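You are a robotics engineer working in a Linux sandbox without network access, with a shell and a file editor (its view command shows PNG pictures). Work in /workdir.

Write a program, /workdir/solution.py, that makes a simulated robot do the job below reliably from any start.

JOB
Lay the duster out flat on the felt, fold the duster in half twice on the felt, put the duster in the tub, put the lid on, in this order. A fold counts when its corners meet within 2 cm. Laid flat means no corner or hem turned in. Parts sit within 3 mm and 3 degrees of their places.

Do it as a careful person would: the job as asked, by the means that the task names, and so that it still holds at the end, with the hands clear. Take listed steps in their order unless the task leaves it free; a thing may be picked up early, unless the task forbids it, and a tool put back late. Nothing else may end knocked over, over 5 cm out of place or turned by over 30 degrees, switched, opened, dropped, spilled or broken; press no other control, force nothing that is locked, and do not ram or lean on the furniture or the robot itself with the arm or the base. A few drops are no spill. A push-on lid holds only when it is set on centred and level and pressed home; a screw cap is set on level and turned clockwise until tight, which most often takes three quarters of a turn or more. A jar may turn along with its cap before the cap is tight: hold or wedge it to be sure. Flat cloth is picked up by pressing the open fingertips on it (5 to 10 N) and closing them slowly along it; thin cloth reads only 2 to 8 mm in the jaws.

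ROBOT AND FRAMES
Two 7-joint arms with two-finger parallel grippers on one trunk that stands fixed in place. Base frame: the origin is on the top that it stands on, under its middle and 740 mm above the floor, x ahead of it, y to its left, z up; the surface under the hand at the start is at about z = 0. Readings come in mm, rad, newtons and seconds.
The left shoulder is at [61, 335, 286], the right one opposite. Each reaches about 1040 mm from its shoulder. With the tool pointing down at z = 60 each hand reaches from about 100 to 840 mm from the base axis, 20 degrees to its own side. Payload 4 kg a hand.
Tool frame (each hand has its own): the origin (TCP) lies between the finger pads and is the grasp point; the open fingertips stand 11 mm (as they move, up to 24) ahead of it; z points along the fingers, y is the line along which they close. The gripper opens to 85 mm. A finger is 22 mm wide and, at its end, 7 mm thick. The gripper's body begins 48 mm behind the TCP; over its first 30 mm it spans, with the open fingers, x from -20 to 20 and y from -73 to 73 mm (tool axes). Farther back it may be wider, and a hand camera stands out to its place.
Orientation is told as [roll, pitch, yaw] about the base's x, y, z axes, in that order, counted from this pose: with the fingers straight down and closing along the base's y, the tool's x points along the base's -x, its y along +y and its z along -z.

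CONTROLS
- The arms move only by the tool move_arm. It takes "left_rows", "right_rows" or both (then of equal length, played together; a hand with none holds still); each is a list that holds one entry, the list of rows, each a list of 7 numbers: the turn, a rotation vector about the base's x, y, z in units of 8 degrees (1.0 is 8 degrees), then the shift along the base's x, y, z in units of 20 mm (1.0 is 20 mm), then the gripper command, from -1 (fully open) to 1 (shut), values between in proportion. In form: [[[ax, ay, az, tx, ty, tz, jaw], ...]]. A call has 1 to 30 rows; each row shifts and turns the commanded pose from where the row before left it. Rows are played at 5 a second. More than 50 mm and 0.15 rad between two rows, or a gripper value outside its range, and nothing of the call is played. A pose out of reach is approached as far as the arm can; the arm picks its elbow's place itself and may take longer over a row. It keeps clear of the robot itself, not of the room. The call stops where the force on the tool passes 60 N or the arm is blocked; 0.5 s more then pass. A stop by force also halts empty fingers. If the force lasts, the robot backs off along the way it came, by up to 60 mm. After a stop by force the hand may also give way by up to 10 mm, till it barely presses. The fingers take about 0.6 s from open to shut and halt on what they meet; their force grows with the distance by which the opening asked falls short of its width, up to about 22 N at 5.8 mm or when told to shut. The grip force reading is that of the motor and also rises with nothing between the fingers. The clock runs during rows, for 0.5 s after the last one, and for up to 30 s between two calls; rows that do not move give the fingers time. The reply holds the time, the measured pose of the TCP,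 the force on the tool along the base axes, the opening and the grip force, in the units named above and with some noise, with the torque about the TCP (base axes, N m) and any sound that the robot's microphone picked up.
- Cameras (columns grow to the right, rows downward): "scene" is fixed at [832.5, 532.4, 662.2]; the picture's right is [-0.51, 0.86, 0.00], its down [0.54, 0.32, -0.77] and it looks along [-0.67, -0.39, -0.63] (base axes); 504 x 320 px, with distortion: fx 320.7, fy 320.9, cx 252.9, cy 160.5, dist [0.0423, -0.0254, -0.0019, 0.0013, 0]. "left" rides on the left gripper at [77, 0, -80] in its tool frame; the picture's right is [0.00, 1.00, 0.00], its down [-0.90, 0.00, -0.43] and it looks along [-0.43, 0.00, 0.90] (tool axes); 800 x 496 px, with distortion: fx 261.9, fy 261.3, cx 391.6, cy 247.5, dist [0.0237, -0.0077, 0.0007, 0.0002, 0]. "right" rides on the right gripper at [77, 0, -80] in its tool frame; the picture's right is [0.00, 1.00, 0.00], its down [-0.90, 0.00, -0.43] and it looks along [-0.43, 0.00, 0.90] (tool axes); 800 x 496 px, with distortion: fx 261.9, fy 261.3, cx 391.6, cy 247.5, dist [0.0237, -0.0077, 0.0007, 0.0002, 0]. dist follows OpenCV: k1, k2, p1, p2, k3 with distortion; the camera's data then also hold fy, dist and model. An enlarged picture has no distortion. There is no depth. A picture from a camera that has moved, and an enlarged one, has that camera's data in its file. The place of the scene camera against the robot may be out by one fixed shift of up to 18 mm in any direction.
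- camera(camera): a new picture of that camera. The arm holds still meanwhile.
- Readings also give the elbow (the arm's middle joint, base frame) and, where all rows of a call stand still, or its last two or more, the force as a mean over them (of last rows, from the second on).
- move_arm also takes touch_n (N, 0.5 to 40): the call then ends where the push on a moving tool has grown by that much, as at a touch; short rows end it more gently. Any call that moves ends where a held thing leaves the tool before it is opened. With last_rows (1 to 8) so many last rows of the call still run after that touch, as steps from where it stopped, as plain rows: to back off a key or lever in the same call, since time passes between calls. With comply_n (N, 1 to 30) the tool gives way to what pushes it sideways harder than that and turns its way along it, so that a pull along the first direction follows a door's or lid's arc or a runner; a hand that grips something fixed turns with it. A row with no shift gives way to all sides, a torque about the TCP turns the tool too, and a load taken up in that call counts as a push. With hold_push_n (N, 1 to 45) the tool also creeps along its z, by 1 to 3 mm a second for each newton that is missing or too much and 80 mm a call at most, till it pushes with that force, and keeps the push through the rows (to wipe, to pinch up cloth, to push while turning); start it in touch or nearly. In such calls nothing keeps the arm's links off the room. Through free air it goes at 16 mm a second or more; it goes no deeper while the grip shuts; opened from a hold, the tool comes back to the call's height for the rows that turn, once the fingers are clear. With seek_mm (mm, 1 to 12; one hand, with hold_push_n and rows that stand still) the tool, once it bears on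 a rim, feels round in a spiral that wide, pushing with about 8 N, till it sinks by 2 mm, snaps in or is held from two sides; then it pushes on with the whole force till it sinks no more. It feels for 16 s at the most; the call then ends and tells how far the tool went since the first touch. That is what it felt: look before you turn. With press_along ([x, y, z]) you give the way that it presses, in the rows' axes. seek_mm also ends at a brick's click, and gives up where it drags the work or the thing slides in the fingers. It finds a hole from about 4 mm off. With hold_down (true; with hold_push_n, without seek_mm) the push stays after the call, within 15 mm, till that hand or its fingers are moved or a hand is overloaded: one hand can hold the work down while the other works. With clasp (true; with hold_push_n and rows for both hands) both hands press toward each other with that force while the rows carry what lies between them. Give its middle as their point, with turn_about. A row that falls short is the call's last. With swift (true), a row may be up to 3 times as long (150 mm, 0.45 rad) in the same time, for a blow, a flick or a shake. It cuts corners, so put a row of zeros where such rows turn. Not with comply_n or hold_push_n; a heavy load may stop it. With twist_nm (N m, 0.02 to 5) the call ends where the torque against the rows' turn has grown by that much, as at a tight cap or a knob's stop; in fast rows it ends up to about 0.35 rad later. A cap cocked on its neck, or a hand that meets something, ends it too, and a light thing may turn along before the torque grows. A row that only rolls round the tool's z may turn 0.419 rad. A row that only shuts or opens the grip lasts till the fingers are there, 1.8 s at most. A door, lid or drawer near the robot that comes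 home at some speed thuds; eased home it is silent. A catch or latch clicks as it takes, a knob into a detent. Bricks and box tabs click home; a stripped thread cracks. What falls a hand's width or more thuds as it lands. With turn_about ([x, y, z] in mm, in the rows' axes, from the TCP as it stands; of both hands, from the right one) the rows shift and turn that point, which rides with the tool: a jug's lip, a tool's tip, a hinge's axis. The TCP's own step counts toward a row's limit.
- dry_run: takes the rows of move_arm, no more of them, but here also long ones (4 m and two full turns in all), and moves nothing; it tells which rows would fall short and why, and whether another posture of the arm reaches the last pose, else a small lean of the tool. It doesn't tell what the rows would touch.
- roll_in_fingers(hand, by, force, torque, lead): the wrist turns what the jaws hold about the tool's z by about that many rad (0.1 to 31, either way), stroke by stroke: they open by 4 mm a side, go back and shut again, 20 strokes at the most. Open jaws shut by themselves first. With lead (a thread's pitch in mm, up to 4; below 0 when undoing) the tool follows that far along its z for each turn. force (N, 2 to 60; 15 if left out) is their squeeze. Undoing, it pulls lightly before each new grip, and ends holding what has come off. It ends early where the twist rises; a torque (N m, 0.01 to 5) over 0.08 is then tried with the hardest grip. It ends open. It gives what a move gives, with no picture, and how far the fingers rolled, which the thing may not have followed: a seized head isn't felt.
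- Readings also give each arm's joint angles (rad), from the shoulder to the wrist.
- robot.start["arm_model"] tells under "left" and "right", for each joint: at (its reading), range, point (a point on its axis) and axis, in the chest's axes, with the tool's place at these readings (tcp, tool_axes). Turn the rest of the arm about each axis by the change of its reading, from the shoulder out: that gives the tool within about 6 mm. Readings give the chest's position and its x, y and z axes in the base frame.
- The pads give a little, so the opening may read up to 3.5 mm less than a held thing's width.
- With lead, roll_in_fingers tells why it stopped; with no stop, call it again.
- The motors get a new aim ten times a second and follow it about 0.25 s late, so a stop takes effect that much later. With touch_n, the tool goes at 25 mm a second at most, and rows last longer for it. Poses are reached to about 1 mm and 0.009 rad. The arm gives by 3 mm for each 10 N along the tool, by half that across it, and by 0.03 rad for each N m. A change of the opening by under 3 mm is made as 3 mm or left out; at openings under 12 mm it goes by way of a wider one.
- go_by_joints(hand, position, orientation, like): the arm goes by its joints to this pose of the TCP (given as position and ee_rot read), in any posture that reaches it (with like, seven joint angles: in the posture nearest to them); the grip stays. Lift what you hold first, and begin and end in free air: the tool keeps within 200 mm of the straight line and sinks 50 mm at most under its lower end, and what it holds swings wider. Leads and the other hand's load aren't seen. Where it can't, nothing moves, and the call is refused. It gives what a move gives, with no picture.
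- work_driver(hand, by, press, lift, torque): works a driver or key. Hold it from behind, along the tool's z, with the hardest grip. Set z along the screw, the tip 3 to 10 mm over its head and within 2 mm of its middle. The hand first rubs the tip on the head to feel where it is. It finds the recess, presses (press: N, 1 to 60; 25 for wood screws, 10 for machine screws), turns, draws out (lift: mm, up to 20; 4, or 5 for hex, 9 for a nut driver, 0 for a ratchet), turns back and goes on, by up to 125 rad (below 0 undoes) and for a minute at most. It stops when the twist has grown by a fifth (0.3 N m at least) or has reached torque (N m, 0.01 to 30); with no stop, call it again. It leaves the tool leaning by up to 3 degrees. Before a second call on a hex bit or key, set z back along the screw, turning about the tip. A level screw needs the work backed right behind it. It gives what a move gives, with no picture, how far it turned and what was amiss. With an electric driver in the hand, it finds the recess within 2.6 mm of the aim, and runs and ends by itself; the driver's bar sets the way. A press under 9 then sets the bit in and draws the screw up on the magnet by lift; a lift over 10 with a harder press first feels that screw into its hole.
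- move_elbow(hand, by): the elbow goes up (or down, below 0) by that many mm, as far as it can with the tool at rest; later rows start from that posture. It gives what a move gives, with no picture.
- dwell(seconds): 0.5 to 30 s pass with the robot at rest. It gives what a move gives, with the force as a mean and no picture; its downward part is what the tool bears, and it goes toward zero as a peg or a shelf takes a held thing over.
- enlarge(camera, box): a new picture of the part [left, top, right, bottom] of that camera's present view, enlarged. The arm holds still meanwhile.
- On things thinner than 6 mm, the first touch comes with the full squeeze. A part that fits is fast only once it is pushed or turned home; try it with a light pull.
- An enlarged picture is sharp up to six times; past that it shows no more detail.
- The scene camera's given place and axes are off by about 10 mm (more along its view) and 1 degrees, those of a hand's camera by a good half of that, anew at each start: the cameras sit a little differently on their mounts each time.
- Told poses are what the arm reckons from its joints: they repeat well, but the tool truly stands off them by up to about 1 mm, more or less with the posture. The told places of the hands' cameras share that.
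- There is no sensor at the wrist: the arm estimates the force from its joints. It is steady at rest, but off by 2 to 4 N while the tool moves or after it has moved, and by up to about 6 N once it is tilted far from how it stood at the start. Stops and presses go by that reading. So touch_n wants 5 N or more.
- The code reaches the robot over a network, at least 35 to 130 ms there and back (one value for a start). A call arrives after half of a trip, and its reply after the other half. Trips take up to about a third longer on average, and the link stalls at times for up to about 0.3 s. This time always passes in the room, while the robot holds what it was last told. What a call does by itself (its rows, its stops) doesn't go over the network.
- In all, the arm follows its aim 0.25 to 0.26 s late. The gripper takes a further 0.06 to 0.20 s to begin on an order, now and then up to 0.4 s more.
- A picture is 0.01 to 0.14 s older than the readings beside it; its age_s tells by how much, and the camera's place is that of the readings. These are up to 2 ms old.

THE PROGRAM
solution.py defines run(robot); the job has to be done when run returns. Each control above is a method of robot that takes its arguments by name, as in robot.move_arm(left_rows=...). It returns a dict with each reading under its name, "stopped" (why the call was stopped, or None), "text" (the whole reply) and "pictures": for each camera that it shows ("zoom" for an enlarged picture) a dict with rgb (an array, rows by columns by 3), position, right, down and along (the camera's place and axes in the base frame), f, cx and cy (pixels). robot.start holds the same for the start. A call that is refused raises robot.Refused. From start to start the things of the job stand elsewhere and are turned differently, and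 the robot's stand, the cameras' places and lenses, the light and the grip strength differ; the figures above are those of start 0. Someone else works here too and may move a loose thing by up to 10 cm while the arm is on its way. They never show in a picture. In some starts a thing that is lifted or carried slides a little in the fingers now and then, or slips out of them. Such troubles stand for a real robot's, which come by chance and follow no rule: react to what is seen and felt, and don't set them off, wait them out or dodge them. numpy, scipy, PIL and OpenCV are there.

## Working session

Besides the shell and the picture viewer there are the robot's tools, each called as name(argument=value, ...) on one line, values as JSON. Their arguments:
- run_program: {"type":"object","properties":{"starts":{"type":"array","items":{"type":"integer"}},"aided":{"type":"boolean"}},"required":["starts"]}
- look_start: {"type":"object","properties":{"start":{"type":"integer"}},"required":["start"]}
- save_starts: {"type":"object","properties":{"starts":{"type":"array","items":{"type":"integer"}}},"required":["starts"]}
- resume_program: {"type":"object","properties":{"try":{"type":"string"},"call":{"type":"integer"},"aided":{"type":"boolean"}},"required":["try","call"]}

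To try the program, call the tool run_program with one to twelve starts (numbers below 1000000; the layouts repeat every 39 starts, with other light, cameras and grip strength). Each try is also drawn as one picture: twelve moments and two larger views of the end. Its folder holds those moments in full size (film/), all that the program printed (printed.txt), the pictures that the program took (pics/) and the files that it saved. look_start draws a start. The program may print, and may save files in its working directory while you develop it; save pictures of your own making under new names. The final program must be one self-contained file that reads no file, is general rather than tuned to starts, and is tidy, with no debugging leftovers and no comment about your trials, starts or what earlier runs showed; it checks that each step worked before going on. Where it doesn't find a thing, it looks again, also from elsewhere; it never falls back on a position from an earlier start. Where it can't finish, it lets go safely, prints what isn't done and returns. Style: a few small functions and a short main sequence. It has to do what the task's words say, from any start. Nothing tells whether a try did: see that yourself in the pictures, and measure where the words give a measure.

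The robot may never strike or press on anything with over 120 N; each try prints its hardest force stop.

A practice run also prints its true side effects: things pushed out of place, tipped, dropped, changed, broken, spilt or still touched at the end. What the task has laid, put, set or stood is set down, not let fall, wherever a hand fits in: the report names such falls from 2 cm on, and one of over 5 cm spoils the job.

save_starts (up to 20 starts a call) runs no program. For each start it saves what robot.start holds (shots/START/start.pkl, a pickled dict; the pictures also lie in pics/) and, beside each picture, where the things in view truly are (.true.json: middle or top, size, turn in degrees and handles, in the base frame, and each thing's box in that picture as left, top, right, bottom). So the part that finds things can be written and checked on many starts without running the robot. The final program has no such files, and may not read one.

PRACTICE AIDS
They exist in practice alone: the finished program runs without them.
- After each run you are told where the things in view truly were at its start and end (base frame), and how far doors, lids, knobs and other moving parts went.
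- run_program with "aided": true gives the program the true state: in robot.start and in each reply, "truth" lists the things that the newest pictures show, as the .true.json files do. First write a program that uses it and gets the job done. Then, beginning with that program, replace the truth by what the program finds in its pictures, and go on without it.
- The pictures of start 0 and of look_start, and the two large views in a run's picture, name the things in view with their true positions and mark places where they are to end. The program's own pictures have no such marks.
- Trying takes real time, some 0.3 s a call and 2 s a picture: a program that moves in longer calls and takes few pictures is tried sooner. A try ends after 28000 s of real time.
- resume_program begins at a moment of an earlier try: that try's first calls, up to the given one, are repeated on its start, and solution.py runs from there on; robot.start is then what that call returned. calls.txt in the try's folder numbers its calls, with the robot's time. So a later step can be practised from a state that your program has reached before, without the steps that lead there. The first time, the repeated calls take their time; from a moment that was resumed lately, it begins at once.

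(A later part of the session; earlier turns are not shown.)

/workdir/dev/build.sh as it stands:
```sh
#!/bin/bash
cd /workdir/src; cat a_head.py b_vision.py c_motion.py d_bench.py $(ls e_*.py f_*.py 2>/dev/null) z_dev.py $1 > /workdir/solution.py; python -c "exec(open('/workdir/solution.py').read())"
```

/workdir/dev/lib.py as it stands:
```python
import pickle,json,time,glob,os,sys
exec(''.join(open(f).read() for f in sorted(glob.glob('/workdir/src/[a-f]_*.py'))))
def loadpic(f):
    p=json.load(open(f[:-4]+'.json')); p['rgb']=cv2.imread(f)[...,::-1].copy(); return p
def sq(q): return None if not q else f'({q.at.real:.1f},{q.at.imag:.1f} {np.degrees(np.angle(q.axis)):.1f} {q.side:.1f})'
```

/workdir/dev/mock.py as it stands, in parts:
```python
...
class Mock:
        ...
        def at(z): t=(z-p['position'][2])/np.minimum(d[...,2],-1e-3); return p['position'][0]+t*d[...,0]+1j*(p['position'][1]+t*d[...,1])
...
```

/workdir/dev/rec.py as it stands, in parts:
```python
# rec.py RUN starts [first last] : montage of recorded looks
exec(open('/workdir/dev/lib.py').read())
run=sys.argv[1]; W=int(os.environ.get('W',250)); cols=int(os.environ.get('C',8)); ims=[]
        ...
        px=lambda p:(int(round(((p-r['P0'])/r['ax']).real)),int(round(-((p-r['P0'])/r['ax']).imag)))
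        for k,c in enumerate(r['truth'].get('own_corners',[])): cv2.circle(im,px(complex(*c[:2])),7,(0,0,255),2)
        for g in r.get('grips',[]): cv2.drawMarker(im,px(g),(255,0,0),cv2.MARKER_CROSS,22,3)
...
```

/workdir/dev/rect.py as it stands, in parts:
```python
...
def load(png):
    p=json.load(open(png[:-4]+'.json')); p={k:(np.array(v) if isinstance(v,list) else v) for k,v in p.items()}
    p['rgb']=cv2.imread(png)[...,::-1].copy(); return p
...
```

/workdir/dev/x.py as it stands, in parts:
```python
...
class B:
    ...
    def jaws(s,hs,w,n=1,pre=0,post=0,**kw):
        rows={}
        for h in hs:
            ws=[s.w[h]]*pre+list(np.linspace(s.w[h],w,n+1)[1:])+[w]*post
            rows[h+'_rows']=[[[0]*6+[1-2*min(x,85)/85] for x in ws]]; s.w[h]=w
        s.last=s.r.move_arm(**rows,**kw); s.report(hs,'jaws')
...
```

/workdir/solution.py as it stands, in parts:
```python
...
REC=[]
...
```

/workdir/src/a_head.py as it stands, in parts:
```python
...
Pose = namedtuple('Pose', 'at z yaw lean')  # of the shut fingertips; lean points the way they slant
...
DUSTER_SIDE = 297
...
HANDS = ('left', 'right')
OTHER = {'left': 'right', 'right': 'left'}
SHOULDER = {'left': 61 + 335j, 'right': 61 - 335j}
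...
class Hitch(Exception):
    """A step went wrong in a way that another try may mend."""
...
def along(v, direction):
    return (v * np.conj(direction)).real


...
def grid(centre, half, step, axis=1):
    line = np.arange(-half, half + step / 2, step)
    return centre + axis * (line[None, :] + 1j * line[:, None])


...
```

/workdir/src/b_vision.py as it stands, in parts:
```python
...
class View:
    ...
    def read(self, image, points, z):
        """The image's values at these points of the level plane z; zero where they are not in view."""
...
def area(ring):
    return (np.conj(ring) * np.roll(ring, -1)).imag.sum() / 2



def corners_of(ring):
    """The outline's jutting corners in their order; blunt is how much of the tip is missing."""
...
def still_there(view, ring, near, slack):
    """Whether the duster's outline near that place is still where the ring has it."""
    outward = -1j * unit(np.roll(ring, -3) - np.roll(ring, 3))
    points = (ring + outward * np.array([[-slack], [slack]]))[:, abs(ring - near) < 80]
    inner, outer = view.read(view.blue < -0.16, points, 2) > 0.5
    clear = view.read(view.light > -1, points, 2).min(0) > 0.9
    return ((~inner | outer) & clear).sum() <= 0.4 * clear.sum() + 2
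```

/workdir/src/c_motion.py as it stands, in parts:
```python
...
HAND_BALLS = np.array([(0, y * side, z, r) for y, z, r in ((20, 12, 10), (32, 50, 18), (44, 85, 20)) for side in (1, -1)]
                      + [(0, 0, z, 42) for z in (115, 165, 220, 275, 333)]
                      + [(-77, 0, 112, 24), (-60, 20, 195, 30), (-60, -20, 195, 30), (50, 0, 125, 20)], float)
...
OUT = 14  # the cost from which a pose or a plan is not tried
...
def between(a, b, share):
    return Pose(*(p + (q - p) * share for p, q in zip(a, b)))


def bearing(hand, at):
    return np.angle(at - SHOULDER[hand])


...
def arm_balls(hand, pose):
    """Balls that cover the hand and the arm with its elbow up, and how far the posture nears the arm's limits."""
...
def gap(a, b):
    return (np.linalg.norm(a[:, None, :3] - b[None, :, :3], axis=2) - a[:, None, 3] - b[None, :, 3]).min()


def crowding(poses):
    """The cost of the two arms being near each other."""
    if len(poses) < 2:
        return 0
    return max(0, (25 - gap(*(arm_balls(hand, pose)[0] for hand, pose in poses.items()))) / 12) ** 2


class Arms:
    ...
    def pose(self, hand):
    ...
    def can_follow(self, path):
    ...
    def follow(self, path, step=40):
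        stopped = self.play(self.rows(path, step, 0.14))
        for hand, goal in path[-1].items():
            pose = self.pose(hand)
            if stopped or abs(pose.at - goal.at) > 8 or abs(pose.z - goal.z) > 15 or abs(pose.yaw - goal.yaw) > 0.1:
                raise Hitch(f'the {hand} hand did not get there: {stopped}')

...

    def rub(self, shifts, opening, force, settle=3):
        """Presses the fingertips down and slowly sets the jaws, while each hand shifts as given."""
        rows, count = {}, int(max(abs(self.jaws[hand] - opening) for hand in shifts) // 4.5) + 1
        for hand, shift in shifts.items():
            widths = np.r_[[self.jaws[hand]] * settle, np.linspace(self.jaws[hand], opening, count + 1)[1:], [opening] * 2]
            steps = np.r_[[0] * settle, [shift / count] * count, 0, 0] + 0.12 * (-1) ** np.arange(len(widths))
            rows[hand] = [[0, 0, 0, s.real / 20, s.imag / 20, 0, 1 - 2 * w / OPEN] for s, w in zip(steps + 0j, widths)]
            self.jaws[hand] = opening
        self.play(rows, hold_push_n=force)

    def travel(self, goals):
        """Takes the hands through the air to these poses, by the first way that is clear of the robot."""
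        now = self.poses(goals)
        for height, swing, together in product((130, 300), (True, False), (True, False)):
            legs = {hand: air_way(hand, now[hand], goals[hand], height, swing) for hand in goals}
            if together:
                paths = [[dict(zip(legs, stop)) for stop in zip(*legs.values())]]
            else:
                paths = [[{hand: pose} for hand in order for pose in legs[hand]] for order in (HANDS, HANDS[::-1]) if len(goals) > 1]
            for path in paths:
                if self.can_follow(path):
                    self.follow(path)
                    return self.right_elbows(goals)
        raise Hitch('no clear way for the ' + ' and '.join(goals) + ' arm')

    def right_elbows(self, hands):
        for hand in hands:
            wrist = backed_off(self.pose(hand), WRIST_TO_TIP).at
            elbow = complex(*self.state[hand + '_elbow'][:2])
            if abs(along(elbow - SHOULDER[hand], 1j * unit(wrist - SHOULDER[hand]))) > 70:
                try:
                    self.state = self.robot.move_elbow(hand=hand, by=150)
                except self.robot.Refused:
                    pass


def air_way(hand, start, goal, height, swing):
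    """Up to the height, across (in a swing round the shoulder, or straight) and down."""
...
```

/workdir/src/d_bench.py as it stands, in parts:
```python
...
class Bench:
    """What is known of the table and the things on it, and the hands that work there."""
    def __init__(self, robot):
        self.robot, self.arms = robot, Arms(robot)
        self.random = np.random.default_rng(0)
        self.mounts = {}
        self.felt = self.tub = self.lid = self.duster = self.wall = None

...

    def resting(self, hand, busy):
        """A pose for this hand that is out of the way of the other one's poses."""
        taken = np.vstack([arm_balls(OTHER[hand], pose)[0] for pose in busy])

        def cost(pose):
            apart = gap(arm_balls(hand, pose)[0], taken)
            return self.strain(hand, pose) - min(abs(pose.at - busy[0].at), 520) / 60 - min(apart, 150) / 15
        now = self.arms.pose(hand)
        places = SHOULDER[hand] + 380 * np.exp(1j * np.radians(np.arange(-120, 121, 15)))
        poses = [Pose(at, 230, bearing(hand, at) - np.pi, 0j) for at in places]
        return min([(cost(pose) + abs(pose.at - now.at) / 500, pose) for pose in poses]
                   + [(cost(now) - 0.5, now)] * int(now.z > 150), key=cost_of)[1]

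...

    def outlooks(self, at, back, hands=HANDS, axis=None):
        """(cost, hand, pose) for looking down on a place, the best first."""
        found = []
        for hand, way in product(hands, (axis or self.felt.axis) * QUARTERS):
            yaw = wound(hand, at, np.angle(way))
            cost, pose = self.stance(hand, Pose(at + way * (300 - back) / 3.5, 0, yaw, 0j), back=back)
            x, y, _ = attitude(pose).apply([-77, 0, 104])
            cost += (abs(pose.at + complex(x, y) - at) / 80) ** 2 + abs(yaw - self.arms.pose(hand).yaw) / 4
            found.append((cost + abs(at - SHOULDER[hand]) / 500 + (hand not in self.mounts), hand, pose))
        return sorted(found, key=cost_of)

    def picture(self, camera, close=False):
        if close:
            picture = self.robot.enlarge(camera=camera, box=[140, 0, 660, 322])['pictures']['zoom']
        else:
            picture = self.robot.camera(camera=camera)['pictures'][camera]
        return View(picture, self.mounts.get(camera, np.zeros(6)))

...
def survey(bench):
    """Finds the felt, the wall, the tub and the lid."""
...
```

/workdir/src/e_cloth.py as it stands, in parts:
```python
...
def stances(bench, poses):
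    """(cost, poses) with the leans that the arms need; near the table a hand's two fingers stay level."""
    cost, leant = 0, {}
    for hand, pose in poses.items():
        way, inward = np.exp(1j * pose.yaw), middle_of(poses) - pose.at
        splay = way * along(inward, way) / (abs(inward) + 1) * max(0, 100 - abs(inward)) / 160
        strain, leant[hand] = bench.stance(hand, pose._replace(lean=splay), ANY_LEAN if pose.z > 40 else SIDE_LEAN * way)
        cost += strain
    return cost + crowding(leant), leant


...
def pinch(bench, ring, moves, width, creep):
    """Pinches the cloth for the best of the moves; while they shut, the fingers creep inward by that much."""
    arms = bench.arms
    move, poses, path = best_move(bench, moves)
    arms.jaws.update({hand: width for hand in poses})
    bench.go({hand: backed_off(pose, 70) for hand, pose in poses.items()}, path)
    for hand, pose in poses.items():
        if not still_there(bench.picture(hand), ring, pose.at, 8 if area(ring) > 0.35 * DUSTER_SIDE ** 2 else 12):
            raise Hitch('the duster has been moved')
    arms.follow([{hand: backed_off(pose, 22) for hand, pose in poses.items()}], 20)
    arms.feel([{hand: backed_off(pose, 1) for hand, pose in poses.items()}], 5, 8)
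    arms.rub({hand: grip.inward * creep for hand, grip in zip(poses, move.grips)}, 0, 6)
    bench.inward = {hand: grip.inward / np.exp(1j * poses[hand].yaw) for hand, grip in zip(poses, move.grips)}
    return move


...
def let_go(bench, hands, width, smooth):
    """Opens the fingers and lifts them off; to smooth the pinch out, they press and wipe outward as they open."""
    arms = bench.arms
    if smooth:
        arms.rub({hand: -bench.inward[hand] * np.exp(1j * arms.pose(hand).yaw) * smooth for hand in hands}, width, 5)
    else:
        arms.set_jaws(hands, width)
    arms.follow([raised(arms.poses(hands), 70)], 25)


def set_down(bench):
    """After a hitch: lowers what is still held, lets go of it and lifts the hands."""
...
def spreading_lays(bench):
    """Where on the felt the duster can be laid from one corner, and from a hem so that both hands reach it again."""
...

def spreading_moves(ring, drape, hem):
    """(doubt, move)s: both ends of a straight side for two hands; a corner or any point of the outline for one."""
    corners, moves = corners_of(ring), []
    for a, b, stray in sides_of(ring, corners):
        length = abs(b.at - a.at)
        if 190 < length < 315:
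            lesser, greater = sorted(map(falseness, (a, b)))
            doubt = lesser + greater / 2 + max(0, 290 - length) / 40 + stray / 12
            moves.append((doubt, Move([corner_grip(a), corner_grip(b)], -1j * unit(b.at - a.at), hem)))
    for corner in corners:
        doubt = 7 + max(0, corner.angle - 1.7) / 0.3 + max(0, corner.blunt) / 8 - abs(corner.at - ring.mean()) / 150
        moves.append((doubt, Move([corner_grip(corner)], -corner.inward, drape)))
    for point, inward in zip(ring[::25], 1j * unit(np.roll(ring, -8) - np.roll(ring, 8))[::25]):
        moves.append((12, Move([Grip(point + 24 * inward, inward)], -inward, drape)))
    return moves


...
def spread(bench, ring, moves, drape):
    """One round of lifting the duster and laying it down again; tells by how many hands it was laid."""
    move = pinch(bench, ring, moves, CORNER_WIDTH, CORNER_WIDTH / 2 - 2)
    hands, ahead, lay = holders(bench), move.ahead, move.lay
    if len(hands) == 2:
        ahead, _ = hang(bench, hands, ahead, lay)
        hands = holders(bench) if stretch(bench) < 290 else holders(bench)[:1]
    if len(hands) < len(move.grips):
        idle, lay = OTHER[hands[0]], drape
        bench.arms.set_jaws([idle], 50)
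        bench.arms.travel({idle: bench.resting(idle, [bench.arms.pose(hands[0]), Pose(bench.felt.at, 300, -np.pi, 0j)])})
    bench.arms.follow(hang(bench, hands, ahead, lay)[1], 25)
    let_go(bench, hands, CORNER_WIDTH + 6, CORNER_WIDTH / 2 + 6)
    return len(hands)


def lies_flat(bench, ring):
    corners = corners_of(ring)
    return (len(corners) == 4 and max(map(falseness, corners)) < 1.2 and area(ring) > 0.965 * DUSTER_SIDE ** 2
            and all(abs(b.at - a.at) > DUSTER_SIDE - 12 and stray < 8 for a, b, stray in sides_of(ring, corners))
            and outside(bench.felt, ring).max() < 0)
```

View /workdir/view/m.png

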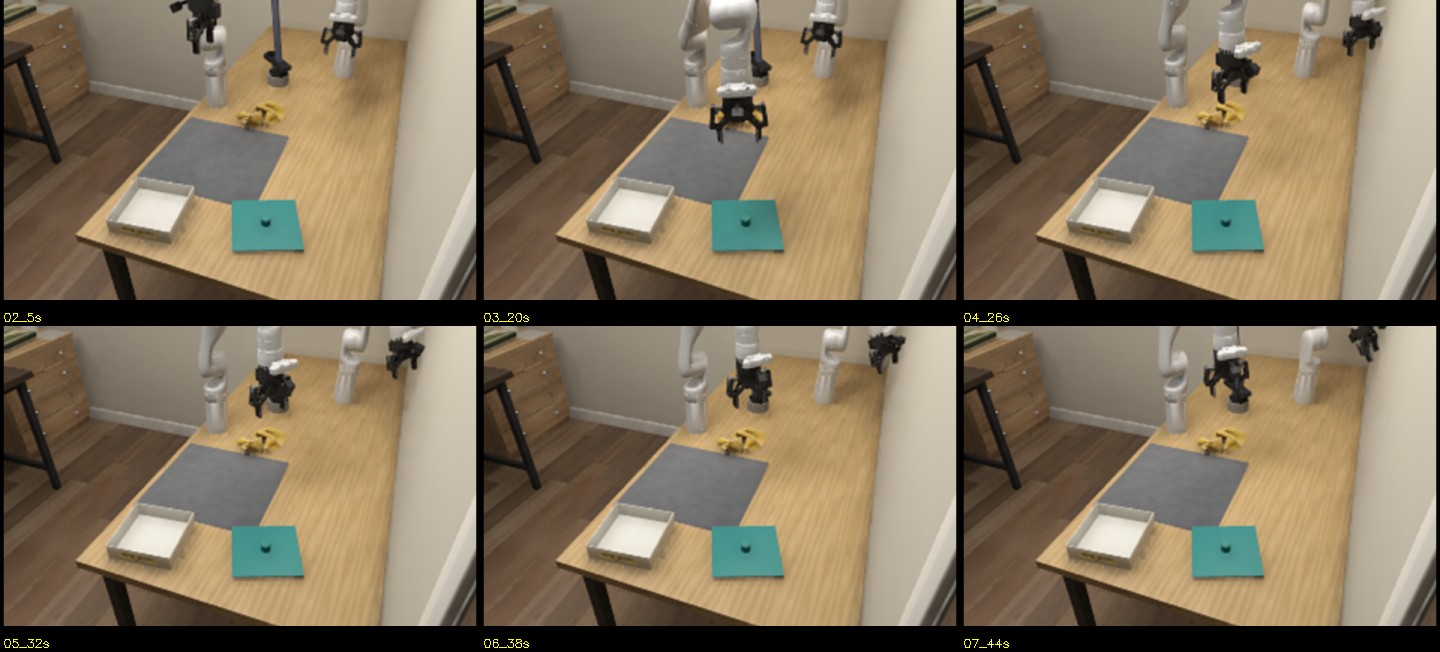

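```bash
cd /workdir; python - <<'E'
p='src/c_motion.py'; s=open(p).read()
a=s.index("    def travel(self, goals):"); b=s.index("    def right_elbows")
s=s[:a]+s[b:]
s=s.replace('''    """The cost of the two arms being near each other."""
    if len(poses) < 2:
        return 0
    return max(0, (25 - gap(*(arm_balls(hand, pose)[0] for hand, pose in poses.items()))) / 12) ** 2
''','''    """The cost of the two arms being near each other or crossed."""
    if len(poses) < 2:
        return 0
    balls = [arm_balls(hand, pose)[0] for hand, pose in poses.items()]
    for arm in balls:
        arm[len(HAND_BALLS):, 3] += 20
    ways = {hand: pose.at - SHOULDER[hand] for hand, pose in poses.items()}
    crossed = all(along(SHOULDER[OTHER[hand]] - SHOULDER[hand], 1j * way) * along(poses[OTHER[hand]].at - SHOULDER[hand], 1j * way) < 0
                  for hand, way in ways.items())
    return max(0, (25 - gap(*balls)) / 9) ** 2 + 8 * crossed
''')
s=s.replace("def rub(self, shifts, opening, force, settle=3):","def rub(self, shifts, opening, force, settle):")
s=s.replace("> 70:","> 90:")
open(p,'w').write(s)
p='src/d_bench.py'; s=open(p).read()
a=s.index("    def resting("); b=s.index("    def outlooks(")
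s=s[:a]+'''    def trouble(self, path):
        """The worst strain and crowding on the way along the path."""
        now, worst = self.arms.poses(), 0
        for stop in path:
            goal = {**now, **stop}
            for share in (0.34, 0.67, 1) if goal != now else ():
                poses = {hand: between(now[hand], goal[hand], share) for hand in HANDS}
                worst = max(worst, crowding(poses) + sum(self.strain(hand, poses[hand]) for hand in stop))
            now = goal
        return worst

    def travel(self, goals):
        """Takes the hands through the air to these poses, by a way that is clear of the room and the robot."""
        now, found = self.arms.poses(), []
        bound = max(crowding({**now, **ends}) + sum(self.strain(hand, ends[hand]) for hand in goals) for ends in (now, goals))
        for path in air_paths(now, goals):
            cost = self.trouble(path) - bound
            if cost > 1:
                found.append((cost, path))
            elif self.arms.can_follow(path):
                break
        else:
            path = next((path for cost, path in sorted(found, key=cost_of)[:5] if cost < OUT and self.arms.can_follow(path)), None)
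            if not path:
                raise Hitch('no clear way for the ' + ' and '.join(goals) + ' arm')
        self.arms.follow(path)
        self.arms.right_elbows(goals)

    def resting(self, hand, busy):
        """A pose for this hand that is out of the way of the other one's poses."""
        now, taken = self.arms.pose(hand), np.vstack([arm_balls(OTHER[hand], pose)[0] for pose in busy])

        def cost(pose):
            strain = max(self.strain(hand, stop) for stop in air_way(hand, now, pose, 130, True)[1:])
            apart = gap(arm_balls(hand, pose)[0], taken)
            return strain + abs(pose.at - now.at) / 300 - min(abs(pose.at - busy[0].at), 450) / 60 - min(apart, 150) / 15
        places = SHOULDER[hand] + 380 * np.exp(1j * np.radians(np.arange(-105, 106, 15)))
        return min([Pose(at, 230, bearing(hand, at) - np.pi, 0j) for at in places] + [now] * int(now.z > 150), key=cost)

    def go(self, goals, then=()):
        """Takes hands to their goals, and an idle hand out of the way of these and of the path that follows."""
        for idle in set(HANDS) - set(goals):
            rest = self.resting(idle, [stop[OTHER[idle]] for stop in (goals, *then)])
            if rest != self.arms.pose(idle):
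                goals = {**goals, idle: rest}
        try:
            self.travel(goals)
        except Hitch:
            for hand in HANDS:
                self.travel({hand: self.resting(hand, [self.arms.pose(OTHER[hand])] + [goals.get(OTHER[hand])] * (OTHER[hand] in goals))})
            self.travel(goals)

'''+s[b:]
open(p,'w').write(s)
p='src/c_motion.py'; s=open(p).read()
s+='''

def air_paths(now, goals):
    """Paths through the air, the plainest first: the hands together, then one after the other."""
    for orders in ([None], list(permutations(goals)) * (len(goals) > 1)):
        for height, order, swings in product((130, 300), orders, product((False, True), repeat=len(goals))):
            legs = {hand: air_way(hand, now[hand], goals[hand], height, swing) for hand, swing in zip(goals, swings)}
            yield [{hand: pose} for hand in order for pose in legs[hand]] if order else [dict(zip(legs, stop)) for stop in zip(*legs.values())]
'''
open(p,'w').write(s)
p='src/e_cloth.py'; s=open(p).read()
s=s.replace("""    for hand, pose in poses.items():
        if not still_there(bench.picture(hand), ring, pose.at, 8 if area(ring) > 0.35 * DUSTER_SIDE ** 2 else 12):
            raise Hitch('the duster has been moved')
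""","""    if ring is not None and not all(still_there(bench.picture(hand), ring, pose.at, 8) for hand, pose in poses.items()):
        raise Hitch('the duster has been moved')
""")
s=s.replace("zip(poses, move.grips)}, 0, 6)","zip(poses, move.grips)}, 0, 6, 6)").replace("for hand in hands}, width, 5)","for hand in hands}, width, 5, 3)")
s=s.replace("bench.arms.travel({idle","bench.travel({idle")
s=s.replace("move = pinch(bench, ring, moves,","move = pinch(bench, ring if area(ring) > 0.8 * DUSTER_SIDE ** 2 else None, moves,")
s=s.replace("""    arms = bench.arms
    if smooth:""","""    arms = bench.arms
    bench.last_held = [arms.pose(hand).at for hand in hands]
    if smooth:""")
s=s.replace("def spreading_moves(ring, drape, hem):","def spreading_moves(ring, drape, hem, last_held):")
s=s.replace("""stray / 12
""","""stray / 12
            doubt += 2 * sum(abs(corner.at - at) < 75 for corner in (a, b) for at in last_held) * (len(last_held) - 1)
""")
open(p,'w').write(s)
p='src/d_bench.py'; s=open(p).read()
s=s.replace("        self.mounts = {}\n","        self.mounts, self.inward, self.last_held = {}, {}, []\n")
open(p,'w').write(s)
E
cat > src/z_dev.py <<'E'


# ---- dev tail
import time, pickle, sys, traceback
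T0=time.time(); REC=[]
def log(*a,out=False):
    t=f"[{time.time()-T0:.0f}] "+' '.join(str(x).replace("np.float64","").replace("np.complex128","") for x in a)
    open('log.txt','a').write(t+'\n')
    if out: print(t)
def fmt(p): return f'({p.at.real:.0f},{p.at.imag:.0f},{p.z:.0f} y{np.degrees(p.yaw):.0f} l{np.degrees(abs(p.lean)):.0f})'
def fmts(P): return ' '.join(h[0]+fmt(p) for h,p in P.items())
class Spy:
    def __init__(s,r): s.r=r; s.start=r.start; s.Refused=r.Refused; s.truth={}; s.n=0; s.t=0
    def __getattr__(s,name):
        f=getattr(s.r,name)
        def g(**k):
            s.n+=1
            try: r=f(**k)
            except s.Refused as e: log(s.n,'REFUSED',name,e); raise
            s.t=r.get('t',s.t)
            if name in('camera','enlarge'): s.truth.update({t['name']:t for t in r.get('truth',[])})
            if name=='dry_run':
                for key in r:
                    if 'fall short' in key: log(s.n,'dry',key[:5],r[key].split("(",1)[-1][:60])
            elif r.get('stopped'): log(s.n,'touch' if 'as much as' in r['stopped'] else 'STOP',r['stopped'][11:30 if 'as much as' in r['stopped'] else 100])
            if name=='move_elbow': log(s.n,'elbow',k['hand'],r[k['hand']+'_elbow'])
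            return r
        return g
def sq(q): return None if not q else f'({q.at.real:.1f},{q.at.imag:.1f} {np.degrees(np.angle(q.axis)):.1f} {q.side:.1f})'
def save(): pickle.dump(REC,open('rec.pkl','wb'))
_bm=best_move
def best_move(bench,moves):
    t=time.time(); r=_bm(bench,moves); d=[c for c,m in moves if m is r[0]][0]
    log(f'  move doubt {d:.1f}',fmts(r[1]),'->',fmts(r[2][-1]),f'{time.time()-t:.1f}s'); REC[-1]['grips']=[g.at for g in r[0].grips]; save(); return r
_st=stretch
def stretch(bench):
    a=bench.arms; s0=abs(a.pose('left').at-a.pose('right').at); r=_st(bench); log(f'  stretch {s0:.0f}->{r:.0f}',a.state['left_opening'],a.state['right_opening']); return r
_pi=pinch
def pinch(bench,*a,**k):
    r=_pi(bench,*a,**k); A=bench.arms; log('  pinched n',bench.robot.n,[(h[0],A.state[h+'_opening'],round(A.pose(h).z,1),A.state[h+'_contact_force'][2]) for h in HANDS if A.jaws[h]==0]); return r
_ld=Bench.look_down
def look_down(s,*a,**k): s.lastview=_ld(s,*a,**k); return s.lastview
Bench.look_down=look_down
_ol=Bench.outline
def outline(b):
    ring=_ol(b); spy=b.robot
    d=spy.truth.get('duster',{}); cs=corners_of(ring); v=b.lastview
    P=grid(ring.mean(),260,1.0,b.felt.axis)[::-1]
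    REC.append(dict(ring=ring,truth=d,img=v.read(v.rgb,P,2).astype(np.uint8),P0=P[0,0],ax=b.felt.axis,n=spy.n)); save()
    pickle.dump({k:v for k,v in vars(b).items() if k in('felt','tub','lid','wall','mounts','duster','last_held')} | {k:tuple(getattr(b,k)) for k in ('felt','tub','lid')},open(f'bench{spy.n}.pkl','wb'))
    log(f'#{len(REC)} n{spy.n} t{spy.t:.0f} area {area(ring)/297**2:.3f} open',d.get('lies_open'),[(round(np.degrees(c.angle)),round(c.blunt)) for c in cs] if len(cs)<6 else len(cs))
    return ring
Bench.outline=outline
def run(robot):
    spy=Spy(robot); b=Bench(spy)
    try: test(spy,b)
    except Exception as e:
        log('EXC',repr(e),[(f.name,f.lineno) for f in traceback.extract_tb(e.__traceback__)][1:],out=True)
    log('end t',spy.t,'calls',spy.n,[round(area(r['ring'])/297**2,2) for r in REC],out=True)
E
cat > dev/r2.py <<'E'
def test(spy,b):
    survey(b); drape,hem=spreading_lays(b)
    log('spots',[(round(c,1),np.round((p-b.felt.at)/b.felt.axis),round(np.degrees(np.angle(w/b.felt.axis)))) for c,p,w in hem.spots[:4]])
    best=stale=0
    for k in range(9):
        try:
            ring=b.outline()
            if lies_flat(b,ring): log('FLAT',out=True); return
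            stale=0 if area(ring)>best+1500 else stale+1; best=max(best,area(ring))
            moves=[(c+b.random.normal()*0.4,m) for c,m in spreading_moves(ring,drape,hem,b.last_held) if stale<4 or len(m.grips)==1]
            if spread(b,ring,moves,drape)==1: best=stale=0
        except Hitch as e:
            log('HITCH',e); set_down(b)
    b.outline()
E
dev/build.sh ../dev/r2.py; rm -f /tmp/log.txt; python dev/mock.py 8 5 | tail; grep -c . /tmp/log.txt; grep -E 'HITCH|EXC' /tmp/log.txt
```

```text
== start 8
[13] FLAT
[13] end t 0.0 calls 66 [(0.19), (0.4), (0.97), (0.99)]
== start 5
[20] FLAT
[20] end t 0.0 calls 66 [(0.19), (0.4), (0.97), (0.99), (0.19), (0.4), (0.98), (1.0)]
30
```

run_program(starts=[2,0,3,9,8,5], aided=true)

```text
start 2: the program ran to its end; ended at 359 s after 179 calls; force stops 0; side effects: none; picture: runs/024_start2/film.png
truly, at the start (base frame, mm): duster middle [199.0, 77.0, 17.0], its own corners [[311.0, 62.0, 5.0], [261.0, -10.0, 6.0], [125.0, 131.0, 1.0], [252.0, 153.0, 4.0]], 29% lying open; felt top [474.0, 276.0, 0.0], turned 45.0 degrees; duster tub top [768.0, 477.0, 4.0], turned 46.0 degrees; tub middle [768.0, 477.0, 25.0], turned 46.0 degrees; tub lid middle [545.0, 630.0, 17.0], turned -54.0 degrees
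truly, at the end (base frame, mm): duster middle [483.0, 242.0, 2.0], its own corners [[312.0, 233.0, 1.0], [490.0, 382.0, 6.0], [659.0, 254.0, 1.0], [472.0, 76.0, 1.0]], 93% lying open; felt top [474.0, 276.0, 0.0], turned 45.0 degrees; duster tub top [768.0, 477.0, 4.0], turned 46.0 degrees; tub middle [768.0, 477.0, 25.0], turned 46.0 degrees; tub lid middle [545.0, 630.0, 17.0], turned -54.0 degrees
[943] end t 358.4 calls 179 [(0.26), (0.52), (0.86), (0.94), (0.95), (0.97), (0.48), (0.73), (0.92), (0.92)]

start 0: the program ran to its end; ended at 337 s after 165 calls; force stops 0; side effects: none; picture: runs/024_start0/film.png
truly, at the start (base frame, mm): duster middle [-9.0, -154.0, 16.0], its own corners [[81.0, -175.0, 1.0], [29.0, -241.0, 6.0], [-81.0, -88.0, 1.0], [52.0, -79.0, 4.0]], 28% lying open; felt top [262.0, 64.0, 0.0], turned 45.0 degrees; duster tub top [531.0, 183.0, 4.0], turned 128.0 degrees; tub middle [531.0, 183.0, 25.0], turned 128.0 degrees; tub lid middle [313.0, 358.0, 17.0], turned 27.0 degrees
truly, at the end (base frame, mm): duster middle [291.0, 30.0, 2.0], its own corners [[500.0, 24.0, 1.0], [279.0, -170.0, 1.0], [84.0, 40.0, 1.0], [293.0, 226.0, 1.0]], 95% lying open; felt top [262.0, 64.0, 0.0], turned 45.0 degrees; duster tub top [532.0, 185.0, 4.0], turned 128.0 degrees; tub middle [532.0, 185.0, 25.0], turned 128.0 degrees; tub lid middle [313.0, 358.0, 17.0], turned 27.0 degrees
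[909] end t 336.9 calls 165 [(0.26), (0.26), (0.26), (0.35), (0.28), (0.37), (0.54), (0.78), (0.93), (0.95)]

start 3: the program ran to its end; ended at 342 s after 181 calls; force stops 0; side effects: none; picture: runs/024_start3/film.png
truly, at the start (base frame, mm): duster middle [198.0, 102.0, 16.0], its own corners [[288.0, 113.0, 1.0], [261.0, 27.0, 4.0], [107.0, 148.0, 1.0], [240.0, 172.0, 1.0]], 26% lying open; felt top [474.0, 276.0, 0.0], turned 45.0 degrees; duster tub top [730.0, 424.0, 4.0], turned 50.0 degrees; tub middle [730.0, 424.0, 25.0], turned 50.0 degrees; tub lid middle [480.0, 622.0, 17.0], turned -123.0 degrees
truly, at the end (base frame, mm): duster middle [470.0, 224.0, 2.0], its own corners [[473.0, 410.0, 1.0], [672.0, 227.0, 4.0], [471.0, 23.0, 1.0], [268.0, 220.0, 4.0]], 93% lying open; felt top [474.0, 276.0, 0.0], turned 45.0 degrees; duster tub top [730.0, 424.0, 4.0], turned 50.0 degrees; tub middle [730.0, 424.0, 25.0], turned 50.0 degrees; tub lid middle [480.0, 622.0, 17.0], turned -123.0 degrees
[951] end t 341.8 calls 181 [(0.24), (0.37), (0.8), (0.92), (0.95), (0.62), (0.77), (0.55), (0.86), (0.92)]

start 9: the program ran to its end; ended at 340 s after 173 calls; force stops 0; side effects: none; picture: runs/024_start9/film.png
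truly, at the start (base frame, mm): duster middle [-87.0, -156.0, 17.0], its own corners [[17.0, -188.0, 2.0], [-40.0, -250.0, 10.0], [-147.0, -93.0, 1.0], [-55.0, -49.0, 1.0]], 29% lying open; felt top [262.0, 64.0, 0.0], turned 45.0 degrees; duster tub top [584.0, 226.0, 4.0], turned 48.0 degrees; tub middle [584.0, 226.0, 25.0], turned 48.0 degrees; tub lid middle [325.0, 392.0, 17.0], turned 85.0 degrees
truly, at the end (base frame, mm): duster middle [237.0, 75.0, 9.0], its own corners [[335.0, 69.0, 9.0], [408.0, 105.0, 1.0], [223.0, 75.0, 1.0], [85.0, 8.0, 1.0]], 54% lying open; felt top [262.0, 64.0, 0.0], turned 45.0 degrees; tub middle [584.0, 226.0, 25.0], turned 48.0 degrees; tub lid middle [325.0, 392.0, 17.0], turned 85.0 degrees
[934] end t 339.4 calls 173 [(0.25), (0.26), (0.26), (0.36), (0.73), (0.89), (0.94), (0.95), (0.94), (0.55)]

start 8: the program ran to its end; ended at 323 s after 146 calls; force stops 0; side effects: none; picture: runs/024_start8/film.png
truly, at the start (base frame, mm): duster middle [253.0, -220.0, 16.0], its own corners [[282.0, -286.0, 1.0], [217.0, -311.0, 17.0], [247.0, -143.0, 1.0], [325.0, -231.0, 2.0]], 26% lying open; felt top [417.0, -474.0, 0.0], turned -45.0 degrees; duster tub top [603.0, -748.0, 4.0], turned 51.0 degrees; tub middle [603.0, -748.0, 25.0], turned 51.0 degrees; tub lid middle [782.0, -469.0, 17.0], turned -114.0 degrees
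truly, at the end (base frame, mm): duster middle [599.0, -299.0, 18.0], its own corners [[642.0, -300.0, 13.0], [532.0, -304.0, 37.0], [575.0, -247.0, 1.0], [612.0, -298.0, 1.0]], 15% lying open; felt top [417.0, -474.0, 0.0], turned -45.0 degrees; duster tub top [603.0, -748.0, 4.0], turned 51.0 degrees; tub middle [603.0, -748.0, 25.0], turned 51.0 degrees; tub lid middle [782.0, -469.0, 17.0], turned -114.0 degrees
[909] end t 323.3 calls 146 [(0.24), (0.38), (0.48), (0.46), (0.55), (0.46), (0.3), (0.36), (0.42), (0.14)]

start 5: the program ran to its end; ended at 345 s after 159 calls; force stops 0; side effects: none; picture: runs/024_start5/film.png
truly, at the start (base frame, mm): duster middle [-101.0, -161.0, 16.0], its own corners [[-20.0, -154.0, 1.0], [-18.0, -230.0, 16.0], [-194.0, -141.0, 1.0], [-150.0, -82.0, 1.0]], 27% lying open; felt top [262.0, 64.0, 0.0], turned 45.0 degrees; duster tub top [517.0, 169.0, 4.0], turned 37.0 degrees; tub middle [517.0, 169.0, 25.0], turned 37.0 degrees; tub lid middle [263.0, 504.0, 17.0], turned 76.0 degrees
truly, at the end (base frame, mm): duster middle [223.0, 93.0, 3.0], its own corners [[196.0, 276.0, 2.0], [382.0, 105.0, 1.0], [233.0, -112.0, 1.0], [32.0, 87.0, 1.0]], 91% lying open; felt top [262.0, 64.0, 0.0], turned 45.0 degrees; duster tub top [519.0, 170.0, 4.0], turned 38.0 degrees; tub middle [519.0, 170.0, 25.0], turned 38.0 degrees; tub lid middle [263.0, 504.0, 17.0], turned 76.0 degrees
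[941] end t 344.9 calls 159 [(0.25), (0.37), (0.37), (0.76), (0.63), (0.52), (0.39), (0.47), (0.9), (0.9)]
```

```bash
cd /workdir; W=230 C=7 PACK=1 python dev/rec.py 024 2:3-9,3:3-9,9:4-10,0:8-10,5:4-5,5:9-10; for s in 2 3 9; do echo == $s; grep -a -E '#|pinched|stretch|HITCH|STOP' runs/024_start$s/log.txt | cut -d' ' -f2- | tr -d "()'" | sed 's/ open [0-9.]*//; s/ area//' | tr '\n' ' ' | sed 's/#/\n#/g' | tr -s ' '| cut -c1-170; done
```

```text
== 2

#1 n21 t31 0.258 [28, 36, 147, -10, 123, 0, 53, 5, 99, 5] pinched n 26 [l, 2.9, 3.9, 7.8] 
#2 n34 t63 0.518 [92, 7, 134, 0, 82, 6, 85, 2] pinched n 39 [l, 3.3, 2.1, 7.7, r, 2.4, 1.3, 6.0] stretch 221->248 2.9 2.4 
#3 n51 t101 0.860 [96, 0, 106, -5, 103, 5, 89, 6] pinched n 58 [l, 2.4, 1.6, 6.0, r, 1.5, 1.0, 7.1] stretch 232->249 2.0 1.5 
#4 n70 t139 0.937 [94, -4, 96, 1, 93, 2, 76, 12] pinched n 77 [l, 2.0, 1.7, 7.0, r, 2.4, 1.0, 6.2] stretch 222->235 2.0 2.4 
#5 n89 t176 0.949 [91, -1, 97, 0, 91, 0, 109, 6] pinched n 96 [l, 2.4, 1.5, 5.9, r, 1.5, 1.2, 5.6] stretch 226->231 2.4 1.5 
#6 n108 t211 0.967 [95, 0, 93, 0, 107, 6, 79, 8] pinched n 115 [l, 0.0, 1.3, 7.0, r, 2.9, 1.3, 5.6] 
#7 n126 t251 0.476 [110, -3, 92, -4, 151, 0, 95, 10] pinched n 131 [l, 2.9, 1.1, 8.2, r, 2.0, 1.7, 6.7] stretch 214->238 2.9 2.0 
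#8 n143 t287 0.729 [149, -2, 119, -4, 135, -2, 122, 1, 95, 6] pinched n 148 [l, 3.5, 1.7, 5.0, r, 2.0, 2.0, 7.4] stretch 204->213 3.5 2.0 
#9 n160 t322 0.917 6 pinched n 167 [l, 4.4, 1.6, 7.7, r, 2.9, 1.4, 5.3] stretch 186->187 2.0 2.0 
#10 n179 t358 0.924 [152, -3, 153, -2, 128, 2, 144, -2, 124, 1] 
== 3

#1 n22 t29 0.242 9 pinched n 27 [l, 8.0, 4.1, 7.1] 
#2 n35 t60 0.369 [95, 3, 101, 6, 138, -1, 91, 3, 75, -2] pinched n 40 [l, 2.8, 1.9, 6.4, r, 4.0, 2.1, 7.1] stretch 186->211 2.4 4.0 
#3 n52 t98 0.800 [93, 1, 97, 2, 114, -4, 142, 1, 85, 3] pinched n 59 [l, 2.0, 1.2, 5.9, r, 1.6, 1.1, 6.1] stretch 229->242 2.0 1.6 
#4 n71 t132 0.915 [88, 2, 98, 0, 85, 0, 94, 0] pinched n 78 [l, 2.8, 1.3, 6.7, r, 2.0, 1.0, 5.9] stretch 228->245 2.0 2.0 
#5 n90 t166 0.947 [91, 1, 101, 0, 111, 3, 92, -1] pinched n 97 [l, 2.0, 1.0, 5.4, r, 0.0, 0.9, 6.1] 
#6 n108 t201 0.624 6 pinched n 113 [l, 3.2, 1.7, 4.8, r, 2.0, 0.9, 6.3] stretch 217->241 2.8 2.0 
#7 n125 t233 0.773 [94, 0, 108, -2, 106, -3, 117, -2, 136, 0] pinched n 130 [l, 2.0, 1.1, 5.5, r, 2.0, 1.0, 6.3] 133 STOP row 8 right hand: the held thing left the tool; 
#8 n145 t274 0.554 [95, 1, 70, 10, 105, -4, 146, 1, 141, 1] pinched n 150 [l, 2.0, 1.5, 4.9, r, 4.0, 2.6, 5.8] stretch 212->244 2.0 2.0 
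#9 n162 t308 0.863 [136, -4, 87, 1, 92, 4, 106, -3] pinched n 169 [l, 2.0, 1.3, 7.6, r, 2.4, 1.0, 6.2] stretch 224->232 2.0 2.4 
#10 n181 t342 0.924 [99, -1, 92, 0, 118, -3, 102, -1] 
== 9

#1 n22 t30 0.252 12 HITCH no clear way for the right and left arm 
#2 n31 t42 0.258 9 pinched n 36 [l, 4.0, 3.9, 6.6] 
#3 n47 t76 0.264 [28, 37, 96, -2, 125, -6, 82, 1, 112, 4] pinched n 52 [r, 3.2, 4.1, 5.8] 
#4 n60 t110 0.361 [22, 32, 118, 2, 85, 3] pinched n 66 [l, 4.8, 2.2, 5.1, r, 2.8, 2.1, 6.0] stretch 238->284 2.4 2.4 
#5 n78 t152 0.735 [92, 3, 56, 5, 109, 4, 86, 2] pinched n 83 [l, 1.6, 4.6, 5.1, r, 2.0, 0.9, 6.9] stretch 229->250 1.6 2.0 
#6 n95 t190 0.893 [99, -1, 97, 6, 92, 1, 110, -2] pinched n 102 [l, 2.4, 1.3, 7.5, r, 2.4, 1.1, 5.3] stretch 201->258 2.4 1.6 
#7 n114 t226 0.938 [99, -1, 109, -3, 104, 0, 97, -1] pinched n 121 [l, 2.0, 1.5, 8.1, r, 2.0, 0.9, 6.2] stretch 224->242 2.0 2.0 
#8 n133 t259 0.954 [90, 2, 96, 0, 107, -2, 97, 2] pinched n 140 [l, 2.4, 2.3, 5.4, r, 2.0, 1.2, 5.5] stretch 225->243 2.4 2.0 
#9 n152 t296 0.943 [95, 2, 86, 1, 103, -2, 94, 2] pinched n 159 [l, 1.6, 1.3, 6.3, r, 2.4, 1.2, 7.8] stretch 228->298 0.0 2.4 
#10 n173 t339 0.545 6 
```

View /workdir/view/m.png

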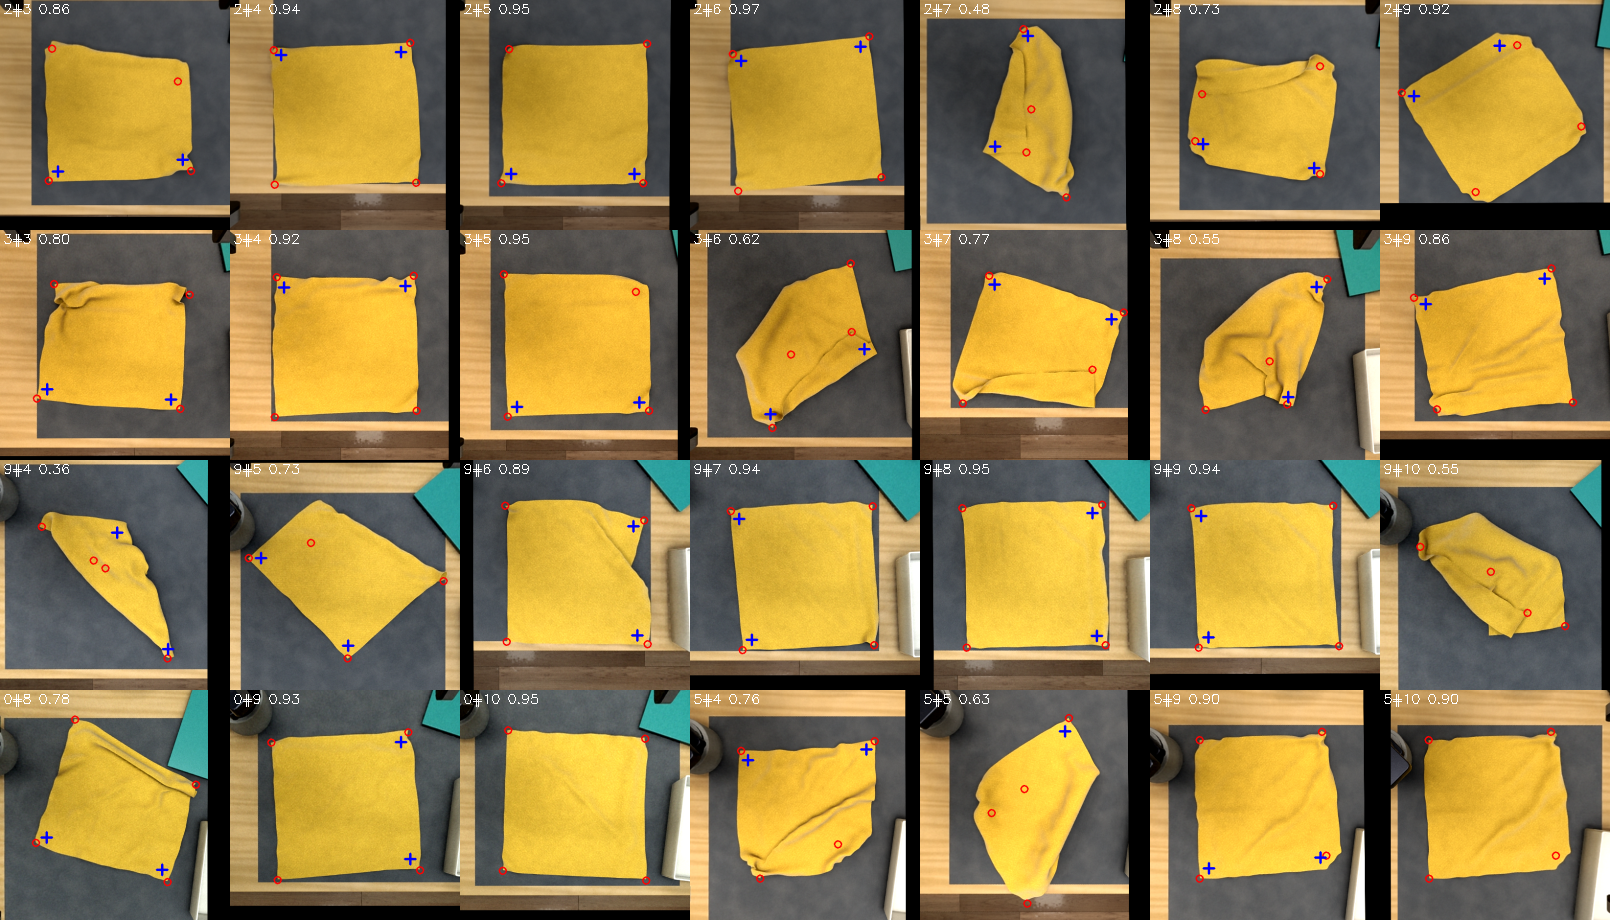

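```bash
cd /workdir; cat > dev/crn.py <<'E'
# crn.py RUN starts minarea : corner crops of near-flat looks
exec(open('/workdir/dev/lib.py').read())
ims=[]
for f in sorted(sum([glob.glob(f'/workdir/runs/{r}*/rec.pkl') for r in sys.argv[1].split(',')],[])):
    for i,r in enumerate(pickle.load(open(f,'rb'))):
        ring=r['ring']
        if area(ring)<float(sys.argv[2])*297**2: continue
        C=np.array([complex(*c[:2]) for c in r['truth']['own_corners']]); m=ring.mean()
        d=(ring-m); ax=np.exp(1j*np.angle((abs(d)**4*d**4).sum())/4)
        for k in range(4):
            o=ax*1j**k; j=np.argmax(along(C-m,o)); tip=ring[np.argmax(along(ring-m,o))]
            P=(tip-o*22+o*1j*(np.arange(-50,50)[None]*0.9+1j*np.arange(-40,40)[:,None]*0.9)); q=(P-r['P0'])/r['ax']
            im=cv2.remap(r['img'][...,::-1],np.float32(q.real),np.float32(-q.imag),cv2.INTER_CUBIC); im=np.clip((im-60.)*1.5,0,255).astype(np.uint8)
            t=(C[j]-(tip-o*22))/(o*1j)/0.9; cv2.circle(im,(int(t.real+50),int(t.imag+40)),2,(0,0,255),-1)
            cv2.putText(im,f"{along(tip-m,o):.0f} z{r['truth']['own_corners'][j][2]:.0f}",(1,76),0,0.36,(0,0,0),1)
            if k==0: cv2.putText(im,f.split('/')[3].replace('_start',':')[1:8]+f'#{i+1}',(1,9),0,0.33,(255,255,255),1)
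            ims.append(im)
while len(ims)%16: ims.append(ims[0]*0)
cv2.imwrite('/workdir/view/m.png',np.vstack([np.hstack([np.pad(x,((1,1),(0,6*(k%4==3)),(0,0))) for k,x in enumerate(ims[i:i+16])]) for i in range(0,len(ims),16)]))
E
python dev/crn.py 023,024 0.89; for s in 0 5 8; do echo == $s; grep -a -E '#|pinched|stretch|HITCH|STOP' runs/024_start$s/log.txt | cut -d' ' -f2- | tr -d "()'" | sed 's/ open .*//; s/ area//; s/pinched n//' | tr '\n' ' ' | sed 's/#/\n#/g' | tr -s ' '| cut -c1-170; done
```

```text
== 0

#1 n27 t32 0.257 35 [l, 3.1, 2.3, 5.6] 
#2 n44 t81 0.265 49 [r, 0.0, 1.6, 5.4] HITCH the duster is not in the fingers 
#3 n55 t100 0.262 60 [r, 3.7, 1.7, 5.8] 
#4 n68 t130 0.345 74 [l, 8.2, 6.6, 5.6, r, 0.0, 1.7, 7.8] 
#5 n86 t170 0.277 91 [r, 2.0, 2.0, 4.8] 
#6 n99 t200 0.370 104 [r, 2.4, 1.2, 6.9] 
#7 n112 t231 0.542 117 [l, 2.7, 2.0, 7.7, r, 2.4, 1.1, 6.1] stretch 215->251 2.4 2.0 
#8 n129 t266 0.776 134 [l, 2.0, 1.4, 6.5, r, 2.0, 1.1, 5.3] stretch 220->243 2.0 2.0 
#9 n146 t300 0.934 153 [l, 2.0, 2.9, 3.6, r, 2.0, 1.4, 7.3] stretch 216->238 2.0 2.0 
#10 n165 t337 0.950 
== 5

#1 n21 t31 0.249 26 [l, 3.6, 1.8, 6.0] 
#2 n34 t61 0.366 40 [l, 1.5, 1.1, 5.7] 
#3 n48 t96 0.366 53 [l, 2.5, 2.5, 6.2, r, 3.6, 4.3, 4.6] stretch 137->149 2.5 3.2 
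#4 n65 t133 0.762 70 [l, 0.0, 4.5, 6.7, r, 2.1, 1.9, 6.7] 
#5 n81 t174 0.629 87 [r, 2.1, 3.5, 7.7] 
#6 n95 t214 0.519 100 [l, 2.5, 1.7, 6.1, r, 1.5, 1.1, 4.5] stretch 254->299 2.5 1.5 
#7 n114 t255 0.395 119 [l, 1.5, 6.2, 6.5, r, 8.4, 4.1, 6.2] stretch 187->202 1.5 1.5 
#8 n131 t294 0.472 136 [l, 3.2, 1.0, 7.9, r, 2.5, 1.3, 5.8] stretch 187->204 2.5 2.5 
#9 n148 t328 0.896 HITCH the duster has been moved 
#10 n159 t345 0.895 
== 8

#1 n21 t27 0.242 26 [r, 2.0, 2.6, 5.5] 
#2 n34 t61 0.375 39 [r, 6.9, 3.4, 5.4] 
#3 n47 t92 0.477 52 [r, 2.0, 1.4, 6.6] 
#4 n60 t122 0.456 65 [r, 2.0, 1.6, 4.9] 
#5 n73 t154 0.548 78 [r, 1.3, 2.5, 7.4] 
#6 n86 t187 0.462 91 [r, 1.5, 1.9, 5.7] 
#7 n99 t216 0.300 104 [r, 2.4, 2.4, 5.0] 
#8 n112 t246 0.359 117 [r, 2.4, 2.4, 5.1] 
#9 n125 t277 0.419 130 [l, 2.4, 1.9, 6.0, r, 3.2, 2.0, 5.4] stretch 275->300 2.4 3.2 HITCH there is no way to lay the duster from this hold 
#10 n146 t323 0.141 
```

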